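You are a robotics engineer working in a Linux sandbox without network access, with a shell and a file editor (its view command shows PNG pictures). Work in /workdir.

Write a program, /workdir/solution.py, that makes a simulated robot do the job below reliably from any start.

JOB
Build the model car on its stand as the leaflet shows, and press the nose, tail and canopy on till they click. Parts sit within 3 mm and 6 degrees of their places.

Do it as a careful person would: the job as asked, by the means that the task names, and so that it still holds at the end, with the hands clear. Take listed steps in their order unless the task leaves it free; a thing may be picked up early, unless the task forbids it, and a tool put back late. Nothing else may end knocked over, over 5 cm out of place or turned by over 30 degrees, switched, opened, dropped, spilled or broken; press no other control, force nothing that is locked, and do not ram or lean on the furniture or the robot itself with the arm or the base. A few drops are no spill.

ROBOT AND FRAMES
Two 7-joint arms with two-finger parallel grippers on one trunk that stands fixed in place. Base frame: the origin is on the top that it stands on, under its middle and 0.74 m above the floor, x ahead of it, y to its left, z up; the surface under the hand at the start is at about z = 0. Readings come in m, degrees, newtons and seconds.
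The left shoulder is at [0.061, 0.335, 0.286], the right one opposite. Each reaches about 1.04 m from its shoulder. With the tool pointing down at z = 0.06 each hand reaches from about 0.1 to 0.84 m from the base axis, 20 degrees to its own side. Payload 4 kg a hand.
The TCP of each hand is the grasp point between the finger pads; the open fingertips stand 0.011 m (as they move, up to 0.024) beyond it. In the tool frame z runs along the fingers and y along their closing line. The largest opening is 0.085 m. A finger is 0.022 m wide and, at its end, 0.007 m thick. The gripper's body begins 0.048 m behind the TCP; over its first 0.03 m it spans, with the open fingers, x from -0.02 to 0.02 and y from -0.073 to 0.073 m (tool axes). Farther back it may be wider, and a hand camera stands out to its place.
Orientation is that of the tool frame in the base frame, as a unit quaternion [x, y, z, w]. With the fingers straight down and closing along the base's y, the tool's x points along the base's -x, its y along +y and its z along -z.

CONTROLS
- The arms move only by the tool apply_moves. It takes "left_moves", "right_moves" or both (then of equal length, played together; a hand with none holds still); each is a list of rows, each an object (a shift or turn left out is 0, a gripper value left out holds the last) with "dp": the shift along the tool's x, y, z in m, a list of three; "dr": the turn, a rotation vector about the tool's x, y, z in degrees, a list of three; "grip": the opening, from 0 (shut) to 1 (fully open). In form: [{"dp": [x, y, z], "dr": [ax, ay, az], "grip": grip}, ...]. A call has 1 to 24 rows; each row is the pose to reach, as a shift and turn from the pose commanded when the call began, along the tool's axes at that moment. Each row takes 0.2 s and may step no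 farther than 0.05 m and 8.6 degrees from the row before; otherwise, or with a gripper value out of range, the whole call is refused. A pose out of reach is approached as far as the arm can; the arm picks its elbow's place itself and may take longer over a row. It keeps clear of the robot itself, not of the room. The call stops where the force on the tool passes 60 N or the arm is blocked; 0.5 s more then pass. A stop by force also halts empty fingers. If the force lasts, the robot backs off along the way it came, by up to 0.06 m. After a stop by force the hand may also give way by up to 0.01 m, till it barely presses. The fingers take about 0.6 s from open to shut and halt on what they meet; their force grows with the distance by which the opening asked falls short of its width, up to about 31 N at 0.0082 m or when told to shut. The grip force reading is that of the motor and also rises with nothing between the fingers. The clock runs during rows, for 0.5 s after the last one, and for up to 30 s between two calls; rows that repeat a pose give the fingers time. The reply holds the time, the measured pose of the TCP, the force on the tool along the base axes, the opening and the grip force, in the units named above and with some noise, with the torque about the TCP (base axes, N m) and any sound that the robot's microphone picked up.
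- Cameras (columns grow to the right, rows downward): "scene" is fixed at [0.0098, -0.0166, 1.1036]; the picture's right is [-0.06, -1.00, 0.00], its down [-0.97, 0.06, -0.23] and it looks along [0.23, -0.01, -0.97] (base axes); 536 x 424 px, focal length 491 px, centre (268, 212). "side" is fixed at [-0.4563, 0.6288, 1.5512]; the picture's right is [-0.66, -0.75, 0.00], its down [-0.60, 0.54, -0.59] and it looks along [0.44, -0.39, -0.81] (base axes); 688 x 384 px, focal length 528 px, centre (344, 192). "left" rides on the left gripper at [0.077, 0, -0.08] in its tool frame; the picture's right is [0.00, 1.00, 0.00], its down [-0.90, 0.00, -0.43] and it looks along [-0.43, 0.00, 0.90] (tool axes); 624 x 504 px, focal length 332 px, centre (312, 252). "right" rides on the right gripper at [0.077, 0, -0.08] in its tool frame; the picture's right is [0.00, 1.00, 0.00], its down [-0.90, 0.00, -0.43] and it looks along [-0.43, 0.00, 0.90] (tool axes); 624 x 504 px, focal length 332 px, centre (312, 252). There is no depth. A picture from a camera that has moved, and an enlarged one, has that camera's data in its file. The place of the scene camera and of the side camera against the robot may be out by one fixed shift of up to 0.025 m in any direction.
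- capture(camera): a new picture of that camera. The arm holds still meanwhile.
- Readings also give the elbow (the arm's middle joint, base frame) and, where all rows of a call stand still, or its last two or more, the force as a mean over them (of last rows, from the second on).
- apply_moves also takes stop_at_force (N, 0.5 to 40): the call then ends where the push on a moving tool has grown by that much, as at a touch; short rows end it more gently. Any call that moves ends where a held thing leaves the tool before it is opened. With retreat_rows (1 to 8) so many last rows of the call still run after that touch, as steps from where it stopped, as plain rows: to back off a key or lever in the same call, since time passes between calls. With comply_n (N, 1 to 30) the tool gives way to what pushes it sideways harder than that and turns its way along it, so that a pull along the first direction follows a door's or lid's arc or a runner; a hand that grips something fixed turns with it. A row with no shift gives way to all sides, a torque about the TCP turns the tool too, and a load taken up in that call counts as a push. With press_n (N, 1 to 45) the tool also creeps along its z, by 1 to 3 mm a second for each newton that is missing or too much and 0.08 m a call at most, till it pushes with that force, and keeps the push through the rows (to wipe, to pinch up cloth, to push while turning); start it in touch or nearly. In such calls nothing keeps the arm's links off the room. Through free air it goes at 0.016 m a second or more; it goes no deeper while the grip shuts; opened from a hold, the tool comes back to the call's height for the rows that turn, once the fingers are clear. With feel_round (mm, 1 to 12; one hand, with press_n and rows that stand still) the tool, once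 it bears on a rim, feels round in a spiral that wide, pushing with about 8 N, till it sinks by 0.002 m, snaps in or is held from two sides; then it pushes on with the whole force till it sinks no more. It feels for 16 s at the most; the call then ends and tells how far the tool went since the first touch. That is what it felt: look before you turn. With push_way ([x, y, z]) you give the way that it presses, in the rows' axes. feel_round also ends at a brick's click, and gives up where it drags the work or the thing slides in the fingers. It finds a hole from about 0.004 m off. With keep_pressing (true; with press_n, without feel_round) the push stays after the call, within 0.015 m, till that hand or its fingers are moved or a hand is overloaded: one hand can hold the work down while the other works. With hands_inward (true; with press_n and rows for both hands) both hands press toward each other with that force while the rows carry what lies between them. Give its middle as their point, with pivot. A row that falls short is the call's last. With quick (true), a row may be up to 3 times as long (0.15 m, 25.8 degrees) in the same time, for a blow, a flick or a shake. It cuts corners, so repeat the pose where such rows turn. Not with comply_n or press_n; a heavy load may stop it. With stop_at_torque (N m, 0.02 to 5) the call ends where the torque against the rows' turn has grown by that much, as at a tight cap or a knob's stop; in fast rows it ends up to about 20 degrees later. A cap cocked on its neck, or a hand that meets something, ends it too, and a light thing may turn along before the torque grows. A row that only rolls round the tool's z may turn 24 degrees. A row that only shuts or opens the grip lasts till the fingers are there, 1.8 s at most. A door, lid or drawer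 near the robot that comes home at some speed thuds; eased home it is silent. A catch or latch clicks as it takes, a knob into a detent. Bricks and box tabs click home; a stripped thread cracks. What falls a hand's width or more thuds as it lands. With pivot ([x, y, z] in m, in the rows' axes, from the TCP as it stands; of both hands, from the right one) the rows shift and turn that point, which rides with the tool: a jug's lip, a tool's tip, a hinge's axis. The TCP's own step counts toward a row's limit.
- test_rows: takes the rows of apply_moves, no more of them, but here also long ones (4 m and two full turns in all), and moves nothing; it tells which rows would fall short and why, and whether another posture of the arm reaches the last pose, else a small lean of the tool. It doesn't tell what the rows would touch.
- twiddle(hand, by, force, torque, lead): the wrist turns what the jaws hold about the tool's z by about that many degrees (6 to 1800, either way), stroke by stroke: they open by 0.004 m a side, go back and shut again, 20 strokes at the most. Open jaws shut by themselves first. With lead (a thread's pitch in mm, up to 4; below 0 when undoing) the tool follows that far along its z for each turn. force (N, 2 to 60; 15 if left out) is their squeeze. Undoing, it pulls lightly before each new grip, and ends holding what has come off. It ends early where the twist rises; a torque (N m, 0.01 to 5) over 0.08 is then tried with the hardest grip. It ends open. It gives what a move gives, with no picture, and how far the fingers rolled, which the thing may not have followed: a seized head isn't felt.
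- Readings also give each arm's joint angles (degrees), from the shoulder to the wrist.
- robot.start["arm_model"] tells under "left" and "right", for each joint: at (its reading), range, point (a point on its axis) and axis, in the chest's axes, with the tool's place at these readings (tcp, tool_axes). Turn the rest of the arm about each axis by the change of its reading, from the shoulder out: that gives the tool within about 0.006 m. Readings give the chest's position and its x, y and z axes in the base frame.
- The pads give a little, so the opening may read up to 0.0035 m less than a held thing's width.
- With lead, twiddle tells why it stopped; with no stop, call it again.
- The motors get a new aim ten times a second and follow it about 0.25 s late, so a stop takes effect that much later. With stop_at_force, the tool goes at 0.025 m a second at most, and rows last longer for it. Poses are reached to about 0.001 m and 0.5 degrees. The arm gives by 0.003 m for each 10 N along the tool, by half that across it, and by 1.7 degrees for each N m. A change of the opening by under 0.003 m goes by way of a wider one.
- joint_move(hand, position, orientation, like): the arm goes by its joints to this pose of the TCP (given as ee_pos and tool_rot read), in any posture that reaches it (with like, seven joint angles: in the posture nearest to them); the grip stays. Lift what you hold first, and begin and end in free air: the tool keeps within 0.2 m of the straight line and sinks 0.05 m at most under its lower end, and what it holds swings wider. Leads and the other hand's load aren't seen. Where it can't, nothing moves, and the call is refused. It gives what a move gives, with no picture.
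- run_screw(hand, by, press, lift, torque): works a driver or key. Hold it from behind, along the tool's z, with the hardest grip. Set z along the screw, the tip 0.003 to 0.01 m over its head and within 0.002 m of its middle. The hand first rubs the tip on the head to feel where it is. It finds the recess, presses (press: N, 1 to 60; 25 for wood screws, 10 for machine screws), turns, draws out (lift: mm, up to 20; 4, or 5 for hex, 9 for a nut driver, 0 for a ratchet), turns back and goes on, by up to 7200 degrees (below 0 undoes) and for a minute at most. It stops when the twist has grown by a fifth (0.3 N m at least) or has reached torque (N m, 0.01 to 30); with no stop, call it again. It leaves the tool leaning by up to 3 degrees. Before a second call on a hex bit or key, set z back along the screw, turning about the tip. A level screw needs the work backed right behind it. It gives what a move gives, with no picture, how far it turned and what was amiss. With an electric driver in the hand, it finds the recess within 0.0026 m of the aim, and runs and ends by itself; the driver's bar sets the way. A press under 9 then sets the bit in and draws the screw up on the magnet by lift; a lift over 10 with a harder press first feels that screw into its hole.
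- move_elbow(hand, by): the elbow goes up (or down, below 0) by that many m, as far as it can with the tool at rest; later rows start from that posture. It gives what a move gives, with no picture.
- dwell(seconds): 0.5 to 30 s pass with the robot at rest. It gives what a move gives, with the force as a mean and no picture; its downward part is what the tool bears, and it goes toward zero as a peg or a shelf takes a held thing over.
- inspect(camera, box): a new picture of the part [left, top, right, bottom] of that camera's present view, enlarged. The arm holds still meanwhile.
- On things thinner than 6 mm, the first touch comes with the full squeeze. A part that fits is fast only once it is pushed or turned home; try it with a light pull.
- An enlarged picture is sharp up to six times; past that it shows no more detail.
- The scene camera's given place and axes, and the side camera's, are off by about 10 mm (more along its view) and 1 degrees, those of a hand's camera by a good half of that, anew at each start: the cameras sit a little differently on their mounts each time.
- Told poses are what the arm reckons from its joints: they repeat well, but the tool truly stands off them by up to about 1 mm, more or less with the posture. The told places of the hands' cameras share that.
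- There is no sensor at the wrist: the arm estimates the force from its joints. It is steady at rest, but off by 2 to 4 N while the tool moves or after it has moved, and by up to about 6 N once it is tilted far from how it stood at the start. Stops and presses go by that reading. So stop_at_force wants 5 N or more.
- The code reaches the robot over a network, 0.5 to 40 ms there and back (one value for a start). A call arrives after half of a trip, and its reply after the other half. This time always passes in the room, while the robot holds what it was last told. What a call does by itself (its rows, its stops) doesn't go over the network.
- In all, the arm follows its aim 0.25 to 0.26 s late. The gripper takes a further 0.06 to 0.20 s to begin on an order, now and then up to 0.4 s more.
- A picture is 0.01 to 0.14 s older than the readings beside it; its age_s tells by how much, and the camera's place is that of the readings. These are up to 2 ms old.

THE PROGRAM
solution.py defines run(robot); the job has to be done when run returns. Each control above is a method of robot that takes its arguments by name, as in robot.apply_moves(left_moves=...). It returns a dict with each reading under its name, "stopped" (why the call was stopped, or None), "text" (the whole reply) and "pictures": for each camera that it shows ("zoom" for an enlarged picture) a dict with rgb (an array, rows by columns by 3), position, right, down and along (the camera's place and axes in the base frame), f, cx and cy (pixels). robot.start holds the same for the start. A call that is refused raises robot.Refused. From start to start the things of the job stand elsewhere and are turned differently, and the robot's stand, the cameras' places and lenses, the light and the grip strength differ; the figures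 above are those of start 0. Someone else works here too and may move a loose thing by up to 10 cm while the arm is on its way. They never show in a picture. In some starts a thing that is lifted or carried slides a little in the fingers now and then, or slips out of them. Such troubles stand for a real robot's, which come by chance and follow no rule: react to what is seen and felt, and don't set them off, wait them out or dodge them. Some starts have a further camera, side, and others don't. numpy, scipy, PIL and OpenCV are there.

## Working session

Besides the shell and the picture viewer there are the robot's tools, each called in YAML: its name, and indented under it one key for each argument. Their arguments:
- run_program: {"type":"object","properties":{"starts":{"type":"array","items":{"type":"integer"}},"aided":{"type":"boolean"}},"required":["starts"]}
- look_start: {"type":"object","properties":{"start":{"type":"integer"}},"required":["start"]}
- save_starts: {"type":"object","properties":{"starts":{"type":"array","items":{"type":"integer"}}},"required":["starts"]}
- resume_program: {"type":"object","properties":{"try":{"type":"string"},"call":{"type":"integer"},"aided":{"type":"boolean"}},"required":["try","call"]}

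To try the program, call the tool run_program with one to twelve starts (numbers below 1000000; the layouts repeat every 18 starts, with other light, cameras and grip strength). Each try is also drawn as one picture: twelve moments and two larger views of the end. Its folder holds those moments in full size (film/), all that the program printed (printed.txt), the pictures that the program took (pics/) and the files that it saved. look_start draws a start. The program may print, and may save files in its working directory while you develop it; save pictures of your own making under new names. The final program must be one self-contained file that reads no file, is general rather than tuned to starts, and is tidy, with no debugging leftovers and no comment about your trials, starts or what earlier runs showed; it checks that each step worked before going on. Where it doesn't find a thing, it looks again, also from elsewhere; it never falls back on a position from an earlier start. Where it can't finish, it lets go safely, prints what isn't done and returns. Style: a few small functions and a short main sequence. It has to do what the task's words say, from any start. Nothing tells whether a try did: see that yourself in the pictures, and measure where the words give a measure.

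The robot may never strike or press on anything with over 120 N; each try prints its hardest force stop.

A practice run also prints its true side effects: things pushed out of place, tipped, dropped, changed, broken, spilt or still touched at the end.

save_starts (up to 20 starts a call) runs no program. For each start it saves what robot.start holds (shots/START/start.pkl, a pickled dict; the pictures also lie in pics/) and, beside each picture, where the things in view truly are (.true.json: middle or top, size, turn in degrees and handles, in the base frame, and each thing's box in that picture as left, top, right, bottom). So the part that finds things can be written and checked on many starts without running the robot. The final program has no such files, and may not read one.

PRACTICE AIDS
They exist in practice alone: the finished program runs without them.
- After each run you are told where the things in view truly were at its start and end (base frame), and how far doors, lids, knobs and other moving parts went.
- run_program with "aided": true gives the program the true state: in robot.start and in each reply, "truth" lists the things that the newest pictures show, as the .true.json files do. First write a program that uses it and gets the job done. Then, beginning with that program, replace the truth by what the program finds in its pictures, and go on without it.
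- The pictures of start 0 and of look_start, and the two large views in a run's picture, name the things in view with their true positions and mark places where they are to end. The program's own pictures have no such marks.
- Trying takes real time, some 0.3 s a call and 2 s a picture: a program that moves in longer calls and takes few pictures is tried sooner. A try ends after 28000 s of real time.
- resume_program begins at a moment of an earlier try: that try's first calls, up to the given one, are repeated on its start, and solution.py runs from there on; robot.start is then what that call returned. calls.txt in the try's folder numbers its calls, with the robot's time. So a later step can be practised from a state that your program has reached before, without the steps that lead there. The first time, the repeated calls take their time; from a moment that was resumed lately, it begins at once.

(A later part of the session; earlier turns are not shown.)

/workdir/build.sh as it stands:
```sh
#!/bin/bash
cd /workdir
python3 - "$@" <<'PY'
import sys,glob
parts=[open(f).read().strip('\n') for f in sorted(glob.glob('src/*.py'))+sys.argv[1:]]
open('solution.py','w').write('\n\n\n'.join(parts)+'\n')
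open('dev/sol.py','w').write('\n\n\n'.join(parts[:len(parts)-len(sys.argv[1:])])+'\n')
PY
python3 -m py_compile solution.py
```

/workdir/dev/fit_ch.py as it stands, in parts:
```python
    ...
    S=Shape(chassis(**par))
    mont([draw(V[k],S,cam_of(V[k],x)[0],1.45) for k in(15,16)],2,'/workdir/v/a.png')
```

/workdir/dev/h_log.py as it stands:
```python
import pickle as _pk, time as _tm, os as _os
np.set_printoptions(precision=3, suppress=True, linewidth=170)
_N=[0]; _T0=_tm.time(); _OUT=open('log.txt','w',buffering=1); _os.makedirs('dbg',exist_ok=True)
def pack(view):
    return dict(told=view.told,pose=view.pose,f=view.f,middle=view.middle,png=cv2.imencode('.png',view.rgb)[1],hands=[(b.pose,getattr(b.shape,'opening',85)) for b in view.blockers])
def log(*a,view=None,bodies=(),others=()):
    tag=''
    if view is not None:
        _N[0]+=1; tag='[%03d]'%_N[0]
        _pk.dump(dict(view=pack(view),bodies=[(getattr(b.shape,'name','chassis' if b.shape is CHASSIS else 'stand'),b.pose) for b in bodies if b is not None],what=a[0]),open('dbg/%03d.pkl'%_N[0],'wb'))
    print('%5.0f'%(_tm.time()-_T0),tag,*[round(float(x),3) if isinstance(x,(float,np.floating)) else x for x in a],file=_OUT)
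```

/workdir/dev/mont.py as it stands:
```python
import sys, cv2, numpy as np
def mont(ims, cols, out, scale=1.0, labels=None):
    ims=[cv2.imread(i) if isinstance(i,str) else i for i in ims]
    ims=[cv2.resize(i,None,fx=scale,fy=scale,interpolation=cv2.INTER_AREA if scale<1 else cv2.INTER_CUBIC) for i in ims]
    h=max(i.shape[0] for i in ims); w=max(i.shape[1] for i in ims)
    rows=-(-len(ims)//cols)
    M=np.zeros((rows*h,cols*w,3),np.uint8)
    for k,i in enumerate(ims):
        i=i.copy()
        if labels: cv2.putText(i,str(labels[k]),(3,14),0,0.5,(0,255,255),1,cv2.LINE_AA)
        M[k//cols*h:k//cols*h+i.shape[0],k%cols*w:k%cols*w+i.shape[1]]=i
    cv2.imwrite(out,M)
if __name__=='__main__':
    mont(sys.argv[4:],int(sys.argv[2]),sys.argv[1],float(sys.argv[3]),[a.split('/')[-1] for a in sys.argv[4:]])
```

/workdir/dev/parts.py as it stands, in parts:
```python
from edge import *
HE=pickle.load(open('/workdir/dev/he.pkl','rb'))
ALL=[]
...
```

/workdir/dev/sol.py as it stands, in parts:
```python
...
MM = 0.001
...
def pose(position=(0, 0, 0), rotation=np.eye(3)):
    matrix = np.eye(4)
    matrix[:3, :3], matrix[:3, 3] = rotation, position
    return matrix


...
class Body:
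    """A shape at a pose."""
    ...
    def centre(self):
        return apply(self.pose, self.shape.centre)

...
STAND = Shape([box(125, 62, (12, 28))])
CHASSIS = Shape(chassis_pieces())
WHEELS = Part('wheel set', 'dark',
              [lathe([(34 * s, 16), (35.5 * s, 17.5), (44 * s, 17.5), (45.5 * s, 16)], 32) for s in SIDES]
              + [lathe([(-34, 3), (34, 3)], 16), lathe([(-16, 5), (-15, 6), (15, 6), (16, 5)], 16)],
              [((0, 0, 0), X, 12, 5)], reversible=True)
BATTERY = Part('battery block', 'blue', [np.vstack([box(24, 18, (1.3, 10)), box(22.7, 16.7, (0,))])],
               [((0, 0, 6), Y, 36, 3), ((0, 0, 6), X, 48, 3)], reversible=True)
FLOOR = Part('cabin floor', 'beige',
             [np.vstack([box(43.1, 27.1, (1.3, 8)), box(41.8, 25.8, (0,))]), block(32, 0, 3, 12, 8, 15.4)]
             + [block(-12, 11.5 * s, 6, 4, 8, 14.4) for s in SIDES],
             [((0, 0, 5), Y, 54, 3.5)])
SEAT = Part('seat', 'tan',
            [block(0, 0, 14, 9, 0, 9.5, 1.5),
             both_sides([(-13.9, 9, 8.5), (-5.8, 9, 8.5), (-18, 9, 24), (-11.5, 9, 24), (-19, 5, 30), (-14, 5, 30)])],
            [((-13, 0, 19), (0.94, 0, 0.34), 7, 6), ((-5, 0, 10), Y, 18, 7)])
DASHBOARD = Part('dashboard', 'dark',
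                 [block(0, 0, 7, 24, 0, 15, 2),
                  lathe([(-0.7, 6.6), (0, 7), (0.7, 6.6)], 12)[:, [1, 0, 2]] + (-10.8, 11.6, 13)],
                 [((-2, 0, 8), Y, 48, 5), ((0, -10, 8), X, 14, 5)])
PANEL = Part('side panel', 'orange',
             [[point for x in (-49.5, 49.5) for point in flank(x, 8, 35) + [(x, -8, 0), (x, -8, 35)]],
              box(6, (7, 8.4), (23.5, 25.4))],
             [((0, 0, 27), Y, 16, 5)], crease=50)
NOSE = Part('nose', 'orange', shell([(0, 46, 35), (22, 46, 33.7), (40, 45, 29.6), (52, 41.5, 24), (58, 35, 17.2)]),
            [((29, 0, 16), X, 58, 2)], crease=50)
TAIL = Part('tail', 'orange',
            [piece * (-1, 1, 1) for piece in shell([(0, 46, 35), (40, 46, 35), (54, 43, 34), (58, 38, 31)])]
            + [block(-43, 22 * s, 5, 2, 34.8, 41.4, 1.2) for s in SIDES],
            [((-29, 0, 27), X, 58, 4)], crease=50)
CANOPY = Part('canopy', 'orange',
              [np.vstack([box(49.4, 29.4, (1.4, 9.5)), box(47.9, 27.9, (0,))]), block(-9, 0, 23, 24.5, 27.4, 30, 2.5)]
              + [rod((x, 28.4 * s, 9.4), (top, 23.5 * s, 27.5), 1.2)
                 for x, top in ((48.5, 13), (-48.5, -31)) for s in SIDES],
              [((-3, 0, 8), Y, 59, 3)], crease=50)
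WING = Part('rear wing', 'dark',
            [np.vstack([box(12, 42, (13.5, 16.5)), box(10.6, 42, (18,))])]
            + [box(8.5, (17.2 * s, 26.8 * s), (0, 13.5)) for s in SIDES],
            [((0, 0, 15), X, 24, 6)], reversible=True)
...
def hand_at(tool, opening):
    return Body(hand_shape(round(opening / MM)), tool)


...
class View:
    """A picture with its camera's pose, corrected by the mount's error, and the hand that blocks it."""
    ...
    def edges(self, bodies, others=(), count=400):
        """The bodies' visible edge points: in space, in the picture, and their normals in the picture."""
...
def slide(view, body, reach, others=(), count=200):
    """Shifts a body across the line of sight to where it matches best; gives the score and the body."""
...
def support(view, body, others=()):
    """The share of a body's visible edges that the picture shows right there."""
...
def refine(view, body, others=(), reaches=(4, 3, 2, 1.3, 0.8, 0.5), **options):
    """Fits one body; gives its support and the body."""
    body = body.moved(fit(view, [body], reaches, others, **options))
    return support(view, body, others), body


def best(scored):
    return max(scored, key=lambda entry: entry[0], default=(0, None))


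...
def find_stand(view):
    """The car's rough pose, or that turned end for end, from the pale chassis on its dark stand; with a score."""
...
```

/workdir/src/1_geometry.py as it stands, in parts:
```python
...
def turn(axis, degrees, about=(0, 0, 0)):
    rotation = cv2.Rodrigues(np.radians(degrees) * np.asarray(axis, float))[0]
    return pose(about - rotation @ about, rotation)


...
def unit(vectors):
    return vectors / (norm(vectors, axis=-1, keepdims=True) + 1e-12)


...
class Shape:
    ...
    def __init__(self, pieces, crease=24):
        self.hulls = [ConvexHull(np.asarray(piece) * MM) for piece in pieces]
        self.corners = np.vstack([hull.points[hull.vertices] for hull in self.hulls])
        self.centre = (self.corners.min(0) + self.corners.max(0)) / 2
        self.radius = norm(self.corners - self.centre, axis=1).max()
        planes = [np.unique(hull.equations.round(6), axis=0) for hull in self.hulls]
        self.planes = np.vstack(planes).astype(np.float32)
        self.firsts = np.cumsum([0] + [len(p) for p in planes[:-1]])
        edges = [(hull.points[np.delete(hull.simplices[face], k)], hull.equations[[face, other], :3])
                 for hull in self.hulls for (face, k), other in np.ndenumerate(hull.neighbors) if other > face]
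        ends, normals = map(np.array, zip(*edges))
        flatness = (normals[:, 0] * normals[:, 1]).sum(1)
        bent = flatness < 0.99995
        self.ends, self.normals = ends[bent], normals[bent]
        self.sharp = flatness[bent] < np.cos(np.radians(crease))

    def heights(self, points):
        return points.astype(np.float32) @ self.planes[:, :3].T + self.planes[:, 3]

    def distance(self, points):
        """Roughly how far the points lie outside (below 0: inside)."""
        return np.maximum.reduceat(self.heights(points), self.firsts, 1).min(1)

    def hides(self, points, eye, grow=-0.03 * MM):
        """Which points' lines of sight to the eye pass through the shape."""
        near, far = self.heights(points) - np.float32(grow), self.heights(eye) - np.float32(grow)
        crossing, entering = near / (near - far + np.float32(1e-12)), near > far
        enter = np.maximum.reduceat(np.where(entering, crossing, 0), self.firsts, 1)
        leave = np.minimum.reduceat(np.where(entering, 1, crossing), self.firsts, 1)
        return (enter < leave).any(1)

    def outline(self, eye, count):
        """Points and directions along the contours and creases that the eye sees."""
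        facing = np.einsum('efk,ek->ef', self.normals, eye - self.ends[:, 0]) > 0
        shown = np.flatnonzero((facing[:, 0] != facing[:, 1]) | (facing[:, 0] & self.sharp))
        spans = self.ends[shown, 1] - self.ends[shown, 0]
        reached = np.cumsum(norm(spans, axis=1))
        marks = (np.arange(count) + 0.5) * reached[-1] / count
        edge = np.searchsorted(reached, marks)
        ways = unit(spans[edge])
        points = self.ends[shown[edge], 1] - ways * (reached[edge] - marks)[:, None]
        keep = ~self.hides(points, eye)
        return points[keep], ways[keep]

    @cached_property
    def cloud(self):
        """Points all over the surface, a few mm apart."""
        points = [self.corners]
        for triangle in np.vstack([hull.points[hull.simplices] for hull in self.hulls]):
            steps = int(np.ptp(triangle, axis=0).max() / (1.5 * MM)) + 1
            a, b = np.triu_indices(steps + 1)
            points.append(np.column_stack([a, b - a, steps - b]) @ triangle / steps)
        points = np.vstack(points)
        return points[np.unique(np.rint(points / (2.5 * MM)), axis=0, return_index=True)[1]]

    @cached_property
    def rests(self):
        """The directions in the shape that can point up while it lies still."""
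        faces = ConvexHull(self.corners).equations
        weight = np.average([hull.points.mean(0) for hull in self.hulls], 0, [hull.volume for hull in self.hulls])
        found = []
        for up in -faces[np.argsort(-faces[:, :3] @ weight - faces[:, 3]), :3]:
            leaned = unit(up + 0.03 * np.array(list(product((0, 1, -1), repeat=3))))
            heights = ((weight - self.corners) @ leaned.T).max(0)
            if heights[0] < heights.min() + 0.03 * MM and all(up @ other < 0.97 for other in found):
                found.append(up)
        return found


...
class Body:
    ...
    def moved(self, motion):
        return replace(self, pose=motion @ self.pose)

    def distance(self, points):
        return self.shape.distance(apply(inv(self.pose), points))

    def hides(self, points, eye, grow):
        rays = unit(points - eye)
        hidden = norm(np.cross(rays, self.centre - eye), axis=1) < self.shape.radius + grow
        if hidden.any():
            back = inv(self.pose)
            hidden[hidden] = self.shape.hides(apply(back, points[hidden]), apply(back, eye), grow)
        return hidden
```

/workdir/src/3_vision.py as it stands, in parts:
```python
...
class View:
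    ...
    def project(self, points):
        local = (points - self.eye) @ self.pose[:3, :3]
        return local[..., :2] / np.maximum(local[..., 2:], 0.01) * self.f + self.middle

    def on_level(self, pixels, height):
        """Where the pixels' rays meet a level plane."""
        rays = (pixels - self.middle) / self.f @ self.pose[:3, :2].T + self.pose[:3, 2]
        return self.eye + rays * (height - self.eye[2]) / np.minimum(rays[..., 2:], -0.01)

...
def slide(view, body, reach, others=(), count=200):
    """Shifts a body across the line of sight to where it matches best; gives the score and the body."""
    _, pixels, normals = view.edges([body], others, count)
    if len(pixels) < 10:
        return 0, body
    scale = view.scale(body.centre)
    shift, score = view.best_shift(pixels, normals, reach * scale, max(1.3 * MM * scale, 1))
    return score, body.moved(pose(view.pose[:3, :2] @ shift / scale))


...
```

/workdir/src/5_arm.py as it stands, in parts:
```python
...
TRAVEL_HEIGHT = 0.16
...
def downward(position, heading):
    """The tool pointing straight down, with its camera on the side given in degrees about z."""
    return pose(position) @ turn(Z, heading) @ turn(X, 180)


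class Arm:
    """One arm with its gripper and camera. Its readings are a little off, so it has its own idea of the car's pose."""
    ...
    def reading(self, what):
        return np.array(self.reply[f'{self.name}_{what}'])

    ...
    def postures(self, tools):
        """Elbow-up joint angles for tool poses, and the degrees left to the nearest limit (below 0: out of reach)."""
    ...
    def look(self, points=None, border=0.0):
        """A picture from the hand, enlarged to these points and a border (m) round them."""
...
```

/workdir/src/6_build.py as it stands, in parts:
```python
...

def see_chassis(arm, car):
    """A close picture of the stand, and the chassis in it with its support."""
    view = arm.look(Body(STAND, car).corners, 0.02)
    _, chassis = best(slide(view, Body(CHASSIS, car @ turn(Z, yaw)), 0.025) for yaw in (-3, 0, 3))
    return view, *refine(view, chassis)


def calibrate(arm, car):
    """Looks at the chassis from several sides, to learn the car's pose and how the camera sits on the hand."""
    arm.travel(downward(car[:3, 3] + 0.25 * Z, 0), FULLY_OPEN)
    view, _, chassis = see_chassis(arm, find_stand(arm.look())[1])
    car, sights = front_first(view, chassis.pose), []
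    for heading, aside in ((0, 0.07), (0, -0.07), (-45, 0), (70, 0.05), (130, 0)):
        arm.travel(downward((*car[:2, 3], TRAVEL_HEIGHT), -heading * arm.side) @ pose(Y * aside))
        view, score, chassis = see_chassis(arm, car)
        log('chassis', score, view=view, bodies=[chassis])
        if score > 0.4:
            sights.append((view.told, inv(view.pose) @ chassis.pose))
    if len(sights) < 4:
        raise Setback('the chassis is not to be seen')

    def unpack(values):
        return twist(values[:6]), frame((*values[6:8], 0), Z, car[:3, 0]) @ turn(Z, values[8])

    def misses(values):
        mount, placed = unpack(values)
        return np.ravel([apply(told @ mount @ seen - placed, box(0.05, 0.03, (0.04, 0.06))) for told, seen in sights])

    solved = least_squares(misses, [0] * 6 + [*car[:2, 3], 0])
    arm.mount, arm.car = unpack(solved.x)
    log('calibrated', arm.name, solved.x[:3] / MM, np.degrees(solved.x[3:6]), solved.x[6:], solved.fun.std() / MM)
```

run_program:
  starts: [0,8]
  aided: true

```text
start 0: the program crashed; ended at 46 s after 34 calls; force stops 0; side effects: none; picture: runs/005_start0/film.png
truly, at the start (base frame, m): wheel set middle [0.213, 0.174, 0.024], turned 70.0 degrees; model seat middle [0.414, -0.031, 0.027], turned -96.0 degrees; side panel middle [0.457, -0.156, 0.03], turned -144.0 degrees; wheel set middle [0.319, 0.339, 0.018], turned 87.0 degrees; model seat middle [0.167, -0.194, 0.009], turned 66.0 degrees; side panel middle [0.148, -0.065, 0.018], turned -115.0 degrees; battery block middle [0.456, 0.071, 0.017], turned 100.0 degrees; cabin floor middle [0.381, 0.094, 0.02], turned -87.0 degrees; dashboard middle [0.143, 0.008, 0.01], turned 99.0 degrees; rear wing middle [0.383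, -0.425, 0.021], turned 111.0 degrees; car nose middle [0.208, -0.319, 0.03], turned 84.0 degrees; car tail middle [0.434, -0.526, 0.027], turned 94.0 degrees; canopy middle [0.207, -0.424, 0.027], turned -101.0 degrees; car leaflet middle [0.624, -0.053, 0.133], turned -92.0 degrees; orange t-shirt middle [0.615, -0.452, 0.044], its own corners (two of the hem, then the upper outer ends) [[0.521, -0.46, 0.003], [0.626, -0.433, 0.002], [0.534, -0.581, 0.012], [0.546, -0.392, 0.001]], the middle of its top edge [0.725, -0.484, 0.004], 12% lying open; green t-shirt middle [0.626, 0.279, 0.046], its own corners (two of the hem, then the upper outer ends) [[0.725, 0.237, 0.002], [0.693, 0.255, 0.002], [0.723, 0.319, 0.031], [0.722, 0.305, 0.004]], the middle of its top edge [0.568, 0.301, 0.079], 13% lying open
truly, at the end (base frame, m): wheel set middle [0.213, 0.174, 0.024], turned 70.0 degrees; model seat middle [0.414, -0.031, 0.027], turned -96.0 degrees; side panel middle [0.457, -0.156, 0.03], turned -144.0 degrees; wheel set middle [0.319, 0.339, 0.018], turned 87.0 degrees; model seat middle [0.167, -0.194, 0.009], turned 66.0 degrees; side panel middle [0.148, -0.065, 0.018], turned -115.0 degrees; battery block middle [0.456, 0.071, 0.017], turned 100.0 degrees; cabin floor middle [0.381, 0.094, 0.02], turned -87.0 degrees; dashboard middle [0.143, 0.008, 0.01], turned 99.0 degrees; rear wing middle [0.383, -0.425, 0.021], turned 111.0 degrees; car nose middle [0.208, -0.319, 0.03], turned 84.0 degrees; car tail middle [0.434, -0.526, 0.027], turned 94.0 degrees; canopy middle [0.207, -0.424, 0.027], turned -101.0 degrees; green t-shirt middle [0.626, 0.279, 0.046], its own corners (two of the hem, then the upper outer ends) [[0.725, 0.237, 0.002], [0.693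, 0.255, 0.002], [0.723, 0.319, 0.031], [0.722, 0.305, 0.004]], the middle of its top edge [0.568, 0.301, 0.079], 13% lying open; chassis stand middle [0.305, -0.095, 0.04], turned -90.0 degrees
Traceback (most recent call last):
  File "solution.py", line 717, in run
    calibrate(arm,car); car=arm.car
    ~~~~~~~~~^^^^^^^^^
  File "solution.py", line 673, in calibrate
    arm.travel(downward((*car[:2, 3], TRAVEL_HEIGHT), -heading * arm.side) @ pose(Y * aside))
    ~~~~~~~~~~^^^^^^^^^^^^^^^^^^^^^^^^^^^^^^^^^^^^^^^^^^^^^^^^^^^^^^^^^^^^^^^^^^^^^^^^^^^^^^^
  File "solution.py", line 625, in travel
    return self.glide([start, *across[1:-1], end, goal], opening)
           ~~~~~~~~~~^^^^^^^^^^^^^^^^^^^^^^^^^^^^^^^^^^^^^^^^^^^^
  File "solution.py", line 612, in glide
    raise Setback(stopped)
<run_path>.Setback: out of reach

start 8: the program crashed; ended at 29 s after 16 calls; force stops 0; side effects: none; picture: runs/005_start8/film.png
truly, at the start (base frame, m): wheel set middle [0.408, 0.342, 0.03], turned 77.0 degrees; model seat middle [0.35, -0.105, 0.027], turned -108.0 degrees; side panel middle [0.384, 0.076, 0.03], turned -31.0 degrees; wheel set middle [0.091, 0.2, 0.018], turned 125.0 degrees; model seat middle [0.416, -0.061, 0.027], turned 145.0 degrees; side panel middle [0.105, 0.024, 0.018], turned -80.0 degrees; battery block middle [0.383, 0.202, 0.017], turned 66.0 degrees; cabin floor middle [0.261, 0.239, 0.02], turned -23.0 degrees; dashboard middle [0.276, 0.366, 0.018], turned -173.0 degrees; rear wing middle [0.387, -0.342, 0.021], turned -175.0 degrees; car nose middle [0.279, -0.23, 0.03], turned -1.0 degrees; car tail middle [0.37, -0.255, 0.033], turned -90.0 degrees; canopy middle [0.286, -0.449, 0.026], turned 153.0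 degrees; car leaflet middle [0.563, -0.037, 0.133], turned -89.0 degrees; orange t-shirt middle [0.565, -0.402, 0.044], its own corners (two of the hem, then the upper outer ends) [[0.471, -0.41, 0.003], [0.576, -0.383, 0.002], [0.484, -0.531, 0.012], [0.496, -0.342, 0.001]], the middle of its top edge [0.675, -0.434, 0.004], 12% lying open; green t-shirt middle [0.576, 0.329, 0.046], its own corners (two of the hem, then the upper outer ends) [[0.675, 0.287, 0.002], [0.643, 0.305, 0.002], [0.673, 0.369, 0.031], [0.672, 0.355, 0.004]], the middle of its top edge [0.518, 0.351, 0.079], 13% lying open
truly, at the end (base frame, m): wheel set middle [0.408, 0.342, 0.03], turned 77.0 degrees; model seat middle [0.35, -0.105, 0.027], turned -108.0 degrees; side panel middle [0.384, 0.076, 0.03], turned -31.0 degrees; wheel set middle [0.091, 0.2, 0.018], turned 125.0 degrees; model seat middle [0.416, -0.061, 0.027], turned 145.0 degrees; side panel middle [0.105, 0.024, 0.018], turned -80.0 degrees; battery block middle [0.383, 0.202, 0.017], turned 66.0 degrees; cabin floor middle [0.261, 0.239, 0.02], turned -23.0 degrees; dashboard middle [0.276, 0.366, 0.018], turned -173.0 degrees; rear wing middle [0.387, -0.342, 0.021], turned -175.0 degrees; car nose middle [0.279, -0.23, 0.03], turned -1.0 degrees; car tail middle [0.37, -0.255, 0.033], turned -90.0 degrees; canopy middle [0.286, -0.449, 0.026], turned 153.0 degrees; green t-shirt middle [0.576, 0.329, 0.046], its own corners (two of the hem, then the upper outer ends) [[0.675, 0.287, 0.002], [0.643, 0.305, 0.002], [0.673, 0.369, 0.031], [0.672, 0.355, 0.004]], the middle of its top edge [0.518, 0.351, 0.079], 13% lying open; orange t-shirt middle [0.565, -0.402, 0.044], its own corners (two of the hem, then the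 upper outer ends) [[0.471, -0.41, 0.003], [0.576, -0.383, 0.002], [0.484, -0.531, 0.012], [0.496, -0.342, 0.001]], the middle of its top edge [0.675, -0.434, 0.004], 12% lying open; chassis stand middle [0.255, -0.045, 0.04], turned -90.0 degrees
Traceback (most recent call last):
  File "solution.py", line 717, in run
    calibrate(arm,car); car=arm.car
    ~~~~~~~~~^^^^^^^^^
  File "solution.py", line 679, in calibrate
    raise Setback('the chassis is not to be seen')
<run_path>.Setback: the chassis is not to be seen
```

```bash
cd /workdir && cat > dev/show.py <<'E'
import sys,pickle,glob,os
sys.path.insert(0,'/workdir/dev')
from sol import *
import sol
from mont import mont
np.set_printoptions(precision=3, suppress=True, linewidth=170)
SH={p.name:p for p in (WHEELS,BATTERY,FLOOR,SEAT,DASHBOARD,PANEL,NOSE,TAIL,CANOPY,WING)}; SH['chassis']=CHASSIS; SH['stand']=STAND
sol.log=lambda *a,**k:None
def unpack(d):
    T=d['told']
    pic=dict(right=T[:3,0],down=T[:3,1],along=T[:3,2],position=T[:3,3],rgb=cv2.imdecode(d['png'],1),f=d['f'],cx=d['middle'][0]+.5,cy=d['middle'][1]+.5)
    return View(pic,inv(T)@d['pose'],[hand_at(p,o*MM) for p,o in d['hands']])
def draw(view,bodies,gamma=0.7,count=500):
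    im=np.uint8(255*(view.rgb[...,::-1]/255.)**gamma).copy()
    for k,b in enumerate(bodies):
        _,px,_=view.edges([b],[o for o in bodies if o is not b],count)
        for p in np.rint(px).astype(int): im[p[1],p[0]]=[(0,255,0),(255,255,0),(255,0,255)][min(k,1)]
    return im
def load(run,n):
    d=pickle.load(open(f'/workdir/runs/{run}/dbg/{int(n):03d}.pkl','rb'))
    return unpack(d['view']),[Body(SH[n],p) for n,p in d['bodies']],d['what']
if __name__=='__main__':
    run,cols,scale=sys.argv[1],int(sys.argv[2]),float(sys.argv[3])
    ims,labels=[],[]
    for n in sys.argv[4:]:
        r=run
        if ':' in n: r,n=n.split(':')
        raw=n.endswith('r'); n=n.rstrip('r')
        v,b,w=load(r,n); ims.append(draw(v,[] if raw else b)); labels.append(f'{n} {w}')
    mont(ims,cols,'/workdir/v/a.png',scale,labels)
E
cat runs/005_start0/log.txt runs/005_start8/log.txt; python3 dev/show.py 005_start0 3 0.8 1 3 5 005_start8:1 005_start8:3 005_start8:5
```

```text
    9 [001] chassis 0.717
   11 [002] chassis 0.715
   12 [003] chassis 0.642
   14 [004] chassis 0.722
   16 [005] chassis 0.708
   16  calibrated left [ 0.615 -0.489 -5.925] [-0.34  -0.453 -0.111] [ 0.305 -0.094 -0.09 ] 0.103
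   16  time 28.4 [ 43.3  35.7 -27.3  89.5  18.3  59.2  54.4]
   22  survey 33.2 [ 45.4  13.4  -0.5  84.8   0.2  81.7 -46. ] [-0.391 -0.003  0.6  ]
   25  survey 36.1 [ 21.2  -3.9  15.4 104.    1.   79.6  -6.1] [-0.191 -0.303 -0.2  ]
   10 [001] chassis 0.121
   11 [002] chassis 0.149
   13 [003] chassis 0.127
   15 [004] chassis 0.098
   16 [005] chassis 0.143
```

View /workdir/v/a.png

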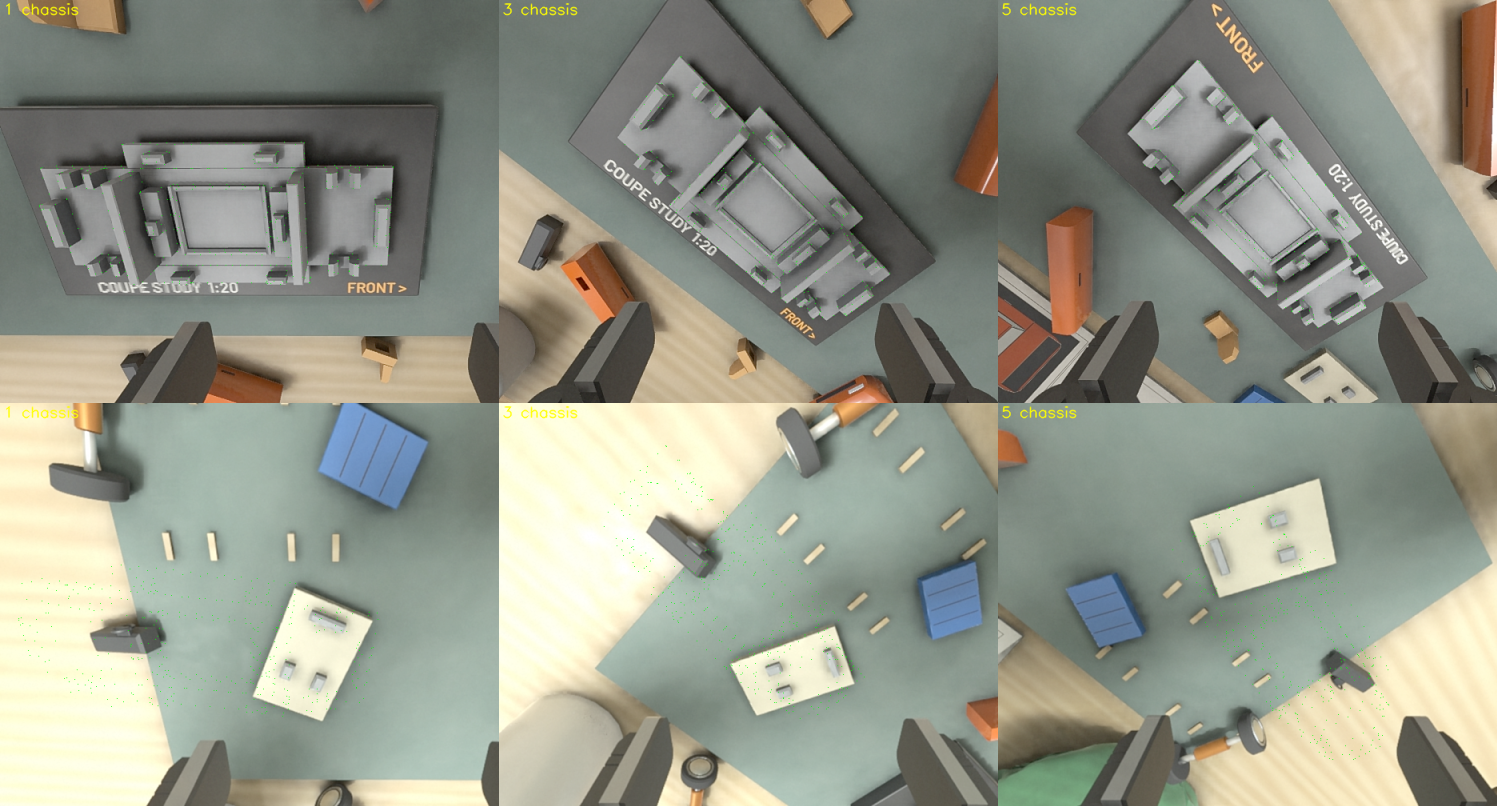

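```bash
cd /workdir && tail -12 runs/005_start0/calls.txt | cut -c1-250; cat > dev/fake.py <<'E'
from show import *
class Fake:
    class Refused(Exception): pass
    def __init__(s,n): s.start=pickle.load(open(f'/workdir/shots/{n}/start.pkl','rb'))
E
cd dev; python3 - <<'E'
from fake import *
r=Fake(0)
for n in('left','right'):
    a=Arm(r,n); print(a.limits.T, a.reading('joint angles'), a.postures([a.tool]))
    for heading, aside in ((0, 0.07), (0, -0.07), (-45, 0), (70, 0.05), (130, 0)):
        print(heading,a.postures(downward((0.305,-0.095, TRAVEL_HEIGHT), -heading * a.side) @ pose(Y * aside)))
E
```

```text
23 33.5 s inspect
24 33.5 s inspect
25 33.6 s inspect
26 36.1 s apply_moves
27 36.1 s capture
28 36.2 s inspect
29 36.2 s inspect
30 38.2 s apply_moves
31 41.9 s apply_moves
32 42.0 s capture
33 42.4 s inspect
34 45.7 s apply_moves
[[-175. -126. -175.    2. -175. -117. -175.]
 [ 175.  126.  175.  145.  175.  117.  175.]] [  8.8  18.3 -25.3  84.7   7.9  78.7 145.4] (array([[ 26.888,  16.408,   0.   ,  85.371,   0.002,  78.228, 153.004]]), array([21.996]))
0 (array([[ 63.501,  40.005,   0.   ,  76.189,   0.001,  63.813, -63.494]]), array([53.187]))
0 (array([[ 55.182,  26.037,   0.   , 102.194,   0.001,  51.776, -55.173]]), array([42.806]))
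-45 (array([[  59.854,   32.637,    0.   ,   90.274,    0.001,   57.097, -104.847]]), array([54.726]))
70 (array([[65.682, 31.936,  0.   , 91.573,  0.001, 56.498,  4.326]]), array([53.427]))
130 (array([[59.853, 32.64 ,  0.   , 90.268,  0.001, 57.1  , 70.154]]), array([54.732]))
[[-175. -126. -175.    2. -175. -117. -175.]
 [ 175.  126.  175.  145.  175.  117.  175.]] [-36.1  32.6 -74.2  87.1  31.5  84.  141. ] (array([[  8.428,  15.684,   0.   ,  88.513,   0.001,  75.798, 171.568]]), array([3.432]))
0 (array([[ 33.623,  11.045,   0.   , 125.797,   0.001,  43.153, -33.629]]), array([19.203]))
0 (array([[ 50.967,  21.643,   0.   , 109.656,   0.003,  48.697, -50.973]]), array([35.344]))
-45 (array([[ 43.518,  15.995,   0.   , 118.632,   0.002,  45.369, -88.524]]), array([26.368]))
70 (array([[ 36.456,  18.733,   0.   , 114.379,   0.003,  46.884,  33.538]]), array([30.621]))
130 (array([[ 43.513,  16.007,   0.   , 118.613,   0.002,  45.375,  86.481]]), array([26.387]))
```

View /workdir/runs/005_start0/film.png

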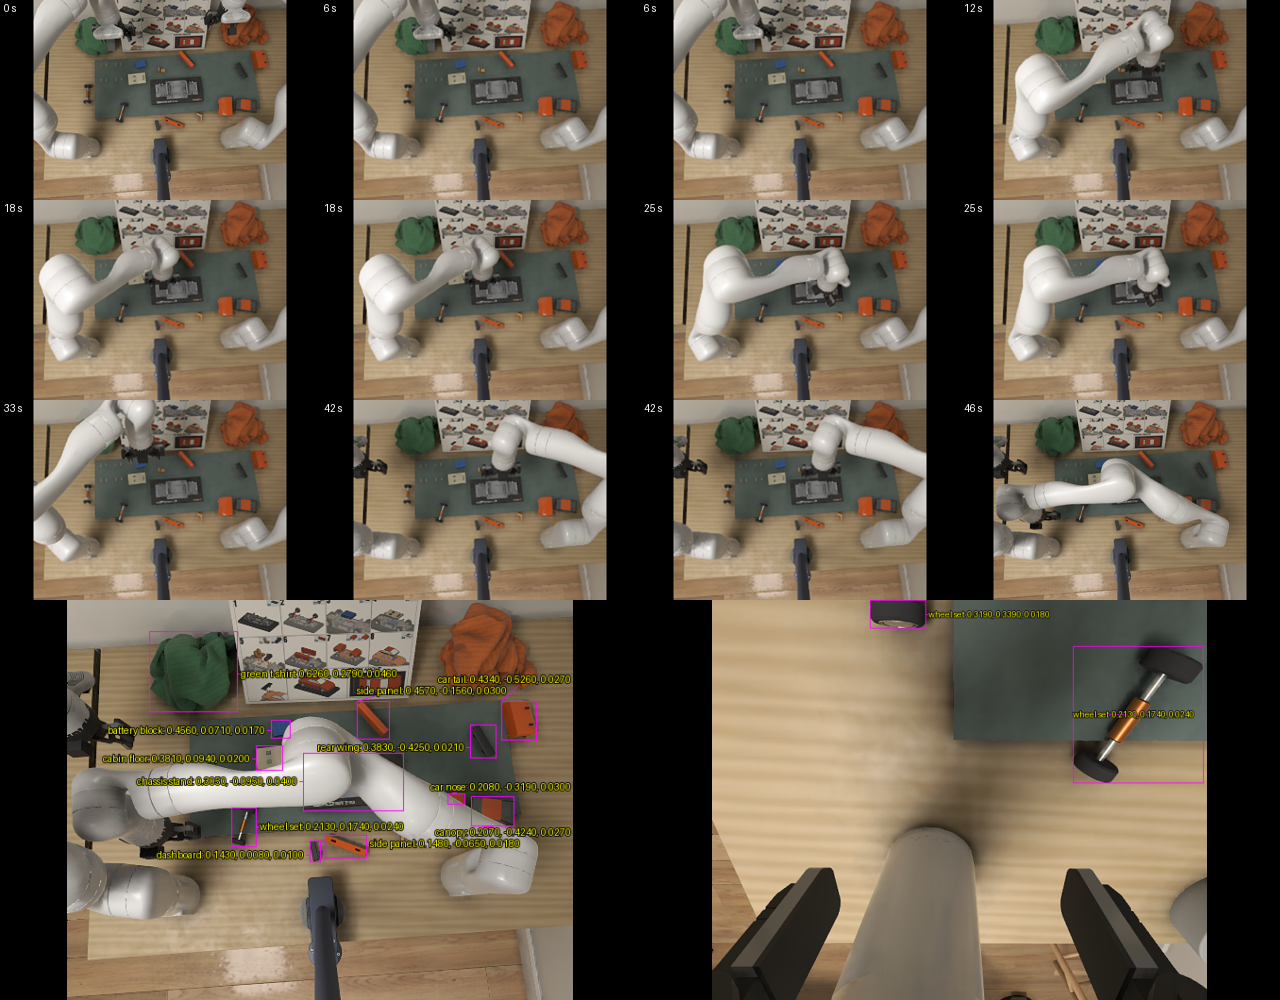

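```bash
cd /workdir && python3 - <<'E'
s=open('src/1_geometry.py').read()
a=s.index("        edges = [(hull.points[np.delete"); b=s.index("    def heights(")
s=s[:a]+"        self.crease = np.cos(np.radians(crease))\n\n"+s[b:]
a=s.index("    def outline("); b=s.index("    @cached_property\n    def cloud")
s=s[:a]+'''    @cached_property
    def ridges(self):
        """Points along all edges, less the seams between pieces; their directions, and their faces' normals."""
        found = []
        for hull in self.hulls:
            for (face, k), other in np.ndenumerate(hull.neighbors):
                (start, end), (a, b) = hull.points[np.delete(hull.simplices[face], k)], hull.equations[[face, other], :3]
                if other > face and a @ b < 0.99995:
                    points = np.linspace(start, end, 2 * int(norm(end - start) / MM) + 3)[1::2]
                    found += [(point, unit(end - start), a, b) for point in points]
        points, _, a, b = ridges = np.swapaxes(found, 0, 1)
        above, *beside = (self.distance(points + way * 0.1 * MM) < 0 for way in (a + b, 3 * a - b, 3 * b - a))
        return ridges[:, above | ~np.any(beside, axis=0)]

    def outline(self, eye, count):
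        """Up to that many points, and their directions, along the contours and creases that the eye sees."""
        points, ways, a, b = self.ridges
        first, second = ((eye - points) * self.ridges[2:]).sum(2) > 0
        shown = np.flatnonzero((first != second) | first & ((a * b).sum(1) < self.crease))
        shown = shown[np.linspace(0, len(shown) - 1, min(count, len(shown))).astype(int)]
        shown = shown[~self.hides(points[shown], eye)]
        return points[shown], ways[shown]

'''+s[b:]
open('src/1_geometry.py','w').write(s)
s=open('src/6_build.py').read()
s=s.replace('''def see_chassis(arm, car):
    """A close picture of the stand, and the chassis in it with its support."""
    view = arm.look(Body(STAND, car).corners, 0.02)
    _, chassis = best(slide(view, Body(CHASSIS, car @ turn(Z, yaw)), 0.025) for yaw in (-3, 0, 3))
    return view, *refine(view, chassis)''','''def see_chassis(arm, car, doubt=0.025):
    """A close picture of the stand, and the chassis in it with its support."""
    view = arm.look(Body(STAND, car).corners, doubt)
    _, chassis = best(slide(view, Body(CHASSIS, car @ turn(Z, yaw)), doubt) for yaw in range(-6, 7, 2))
    return view, *refine(view, chassis, reaches=(6, 5, 4, 3, 2, 1.3, 0.8, 0.5), count=1000)''')
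s=s.replace("see_chassis(arm, find_stand(arm.look())[1])","see_chassis(arm, car, 0.07)")
open('src/6_build.py','w').write(s)
E
echo "    print(' '*4000)" >> dev/h_survey.py; ./build.sh dev/h_log.py dev/h_survey.py; cd dev; python3 - <<'E'
from show import *
import time
for n in (1,3,5):
    v,b,_=load('005_start0',n); t=time.time()
    g=b[0].moved(pose((0.03,-0.04,0.005)))
    _, ch = best(slide(v, Body(CHASSIS, g.pose @ turn(Z, yaw+1)), 0.07) for yaw in range(-6, 7, 2)); t1=time.time()
    s,c=refine(v,ch,reaches=(6, 5, 4, 3, 2, 1.3, 0.8, 0.5), count=1000); print(s,(c.centre-b[0].centre)/MM,t1-t,time.time()-t1)
E
```

```text
0.28443975093953383 [  6.823 -13.98   18.399] 0.5819447040557861 0.20638132095336914
0.7170213584236697 [-0.012  0.003 -0.008] 0.2710990905761719 0.10529589653015137
0.43056737035733367 [-0.65  -3.154  5.562] 0.3178901672363281 0.07276582717895508
```

```bash
cd /workdir && python3 - <<'E'
s=open('src/3_vision.py').read()
s=s.replace('''    """Shifts a body across the line of sight to where it matches best; gives the score and the body."""''','''    """Shifts a body sideways, by up to reach, to where it matches best; gives the score and the body."""''')
s=s.replace('''    return score, body.moved(pose(view.pose[:3, :2] @ shift / scale))''','''    return score, body.moved(pose(view.on_level(view.project(body.centre) + shift, body.centre[2]) - body.centre))''')
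open('src/3_vision.py','w').write(s)
s=open('src/6_build.py').read()
s=s.replace('''def see_chassis(arm, car, doubt=0.025):
    """A close picture of the stand, and the chassis in it with its support."""
    view = arm.look(Body(STAND, car).corners, doubt)
    _, chassis = best(slide(view, Body(CHASSIS, car @ turn(Z, yaw)), doubt) for yaw in range(-6, 7, 2))
''','''def see_chassis(arm, car, shifts=(0,), yaws=(0,)):
    """A close picture of the stand, and the chassis in it with its support."""
    view = arm.look(Body(STAND, car).corners, max(*shifts, 0.02))
    guesses = [pose((x, y, 0)) @ car @ turn(Z, yaw) for x, y, yaw in product(shifts, shifts, yaws)]
    _, chassis = best(slide(view, Body(CHASSIS, guess), 0.018) for guess in guesses)
''')
s=s.replace("see_chassis(arm, car, 0.07)","see_chassis(arm, car, np.arange(-2, 3) * 0.03, range(-6, 7, 3))")
open('src/6_build.py','w').write(s)
E
./build.sh dev/h_log.py dev/h_survey.py
```

```text
(no output)
```

run_program:
  starts: [0,8]
  aided: true

```text
start 0: the program crashed; ended at 29 s after 15 calls; force stops 0; side effects: none; picture: runs/006_start0/film.png
truly, at the start (base frame, m): wheel set middle [0.213, 0.174, 0.024], turned 70.0 degrees; model seat middle [0.414, -0.031, 0.027], turned -96.0 degrees; side panel middle [0.457, -0.156, 0.03], turned -144.0 degrees; wheel set middle [0.319, 0.339, 0.018], turned 87.0 degrees; model seat middle [0.167, -0.194, 0.009], turned 66.0 degrees; side panel middle [0.148, -0.065, 0.018], turned -115.0 degrees; battery block middle [0.456, 0.071, 0.017], turned 100.0 degrees; cabin floor middle [0.381, 0.094, 0.02], turned -87.0 degrees; dashboard middle [0.143, 0.008, 0.01], turned 99.0 degrees; rear wing middle [0.383, -0.425, 0.021], turned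 111.0 degrees; car nose middle [0.208, -0.319, 0.03], turned 84.0 degrees; car tail middle [0.434, -0.526, 0.027], turned 94.0 degrees; canopy middle [0.207, -0.424, 0.027], turned -101.0 degrees; car leaflet middle [0.624, -0.053, 0.133], turned -92.0 degrees; orange t-shirt middle [0.615, -0.452, 0.044], its own corners (two of the hem, then the upper outer ends) [[0.521, -0.46, 0.003], [0.626, -0.433, 0.002], [0.534, -0.581, 0.012], [0.546, -0.392, 0.001]], the middle of its top edge [0.725, -0.484, 0.004], 12% lying open; green t-shirt middle [0.626, 0.279, 0.046], its own corners (two of the hem, then the upper outer ends) [[0.725, 0.237, 0.002], [0.693, 0.255, 0.002], [0.723, 0.319, 0.031], [0.722, 0.305, 0.004]], the middle of its top edge [0.568, 0.301, 0.079], 13% lying open
truly, at the end (base frame, m): wheel set middle [0.213, 0.174, 0.024], turned 70.0 degrees; model seat middle [0.414, -0.031, 0.027], turned -96.0 degrees; side panel middle [0.457, -0.156, 0.03], turned -144.0 degrees; wheel set middle [0.319, 0.339, 0.018], turned 87.0 degrees; model seat middle [0.167, -0.194, 0.009], turned 66.0 degrees; side panel middle [0.148, -0.065, 0.018], turned -115.0 degrees; battery block middle [0.456, 0.071, 0.017], turned 100.0 degrees; cabin floor middle [0.381, 0.094, 0.02], turned -87.0 degrees; dashboard middle [0.143, 0.008, 0.01], turned 99.0 degrees; rear wing middle [0.383, -0.425, 0.021], turned 111.0 degrees; car nose middle [0.208, -0.319, 0.03], turned 84.0 degrees; car tail middle [0.434, -0.526, 0.027], turned 94.0 degrees; canopy middle [0.207, -0.424, 0.027], turned -101.0 degrees; chassis stand middle [0.305, -0.095, 0.04], turned -90.0 degrees; coupe board middle [0.345, -0.095, 0.008], turned -90.0 degrees; car leaflet middle [0.624,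 -0.053, 0.133], turned -92.0 degrees
Traceback (most recent call last):
  File "solution.py", line 722, in run
    calibrate(arm,car); car=arm.car
    ~~~~~~~~~^^^^^^^^^
  File "solution.py", line 684, in calibrate
    raise Setback('the chassis is not to be seen')
<run_path>.Setback: the chassis is not to be seen

start 8: the program crashed; ended at 58 s after 44 calls; force stops 0; side effects: none; picture: runs/006_start8/film.png
truly, at the start (base frame, m): wheel set middle [0.408, 0.342, 0.03], turned 77.0 degrees; model seat middle [0.35, -0.105, 0.027], turned -108.0 degrees; side panel middle [0.384, 0.076, 0.03], turned -31.0 degrees; wheel set middle [0.091, 0.2, 0.018], turned 125.0 degrees; model seat middle [0.416, -0.061, 0.027], turned 145.0 degrees; side panel middle [0.105, 0.024, 0.018], turned -80.0 degrees; battery block middle [0.383, 0.202, 0.017], turned 66.0 degrees; cabin floor middle [0.261, 0.239, 0.02], turned -23.0 degrees; dashboard middle [0.276, 0.366, 0.018], turned -173.0 degrees; rear wing middle [0.387, -0.342, 0.021], turned -175.0 degrees; car nose middle [0.279, -0.23, 0.03], turned -1.0 degrees; car tail middle [0.37, -0.255, 0.033], turned -90.0 degrees; canopy middle [0.286, -0.449, 0.026], turned 153.0 degrees; car leaflet middle [0.563, -0.037, 0.133], turned -89.0 degrees; orange t-shirt middle [0.565, -0.402, 0.044], its own corners (two of the hem, then the upper outer ends) [[0.471, -0.41, 0.003], [0.576, -0.383, 0.002], [0.484, -0.531, 0.012], [0.496, -0.342, 0.001]], the middle of its top edge [0.675, -0.434, 0.004], 12% lying open; green t-shirt middle [0.576, 0.329, 0.046], its own corners (two of the hem, then the upper outer ends) [[0.675, 0.287, 0.002], [0.643, 0.305, 0.002], [0.673, 0.369, 0.031],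 [0.672, 0.355, 0.004]], the middle of its top edge [0.518, 0.351, 0.079], 13% lying open
truly, at the end (base frame, m): wheel set middle [0.408, 0.342, 0.03], turned 77.0 degrees; model seat middle [0.35, -0.105, 0.027], turned -108.0 degrees; side panel middle [0.384, 0.076, 0.03], turned -31.0 degrees; wheel set middle [0.091, 0.2, 0.018], turned 125.0 degrees; model seat middle [0.416, -0.061, 0.027], turned 145.0 degrees; side panel middle [0.105, 0.024, 0.018], turned -80.0 degrees; battery block middle [0.383, 0.202, 0.017], turned 66.0 degrees; cabin floor middle [0.261, 0.239, 0.02], turned -23.0 degrees; dashboard middle [0.276, 0.366, 0.018], turned -173.0 degrees; rear wing middle [0.387, -0.342, 0.021], turned -175.0 degrees; car nose middle [0.279, -0.23, 0.03], turned -1.0 degrees; car tail middle [0.37, -0.255, 0.033], turned -90.0 degrees; canopy middle [0.286, -0.449, 0.026], turned 153.0 degrees; chassis stand middle [0.255, -0.045, 0.04], turned -90.0 degrees; coupe board middle [0.295, -0.045, 0.008], turned -90.0 degrees; car leaflet middle [0.563, -0.037, 0.133], turned -89.0 degrees
Traceback (most recent call last):
  File "solution.py", line 722, in run
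    calibrate(arm,car); car=arm.car
    ~~~~~~~~~^^^^^^^^^
  File "solution.py", line 684, in calibrate
    raise Setback('the chassis is not to be seen')
<run_path>.Setback: the chassis is not to be seen
```

```bash
cd /workdir && cat runs/006_start*/log.txt
```

```text
    9 [001] chassis 0.319
   10 [002] chassis 0.414
   12 [003] chassis 0.529
   14 [004] chassis 0.762
   16 [005] chassis 0.396
    9 [001] chassis 0.737
   10 [002] chassis 0.72
   12 [003] chassis 0.656
   14 [004] chassis 0.739
   16 [005] chassis 0.704
   16  calibrated left [-6.605 -3.758 -4.745] [-0.403  0.124 -0.348] [ 0.256 -0.045  0.364] 0.088
   16  time 28.8 [ 31.4  34.2 -47.7 101.7  29.5  57.4  39.3]
   21  survey 33.7 [ 24.5   5.2 -23.6  95.3   2.4  79.9 -48.1] [ 0.882 -0.034  0.5  ]
   25  survey 36.9 [ -1.1 -10.1   4.4 109.4   0.7  80.7   5.3] [0.482 0.066 0.1  ]
   31 [006] chassis 0.321
   32 [007] chassis 0.3
   34 [008] chassis 0.437
   37 [009] chassis 0.309
   39 [010] chassis 0.397
```

```bash
cd /workdir && sed -i 's/for p in np.rint(px).astype(int): im\[p\[1\],p\[0\]\]=/for p in np.rint(px).astype(int): im[p[1]:p[1]+THICK,p[0]:p[0]+THICK]=/; s/^SH=/THICK=int(os.environ.get("TH",1))\nSH=/; s/gamma=0.7,count=500/gamma=0.7,count=1500/' dev/show.py && python3 dev/show.py 006_start0 2 1 1 5 006_start8:6 006_start8:9
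```

```text
(no output)
```

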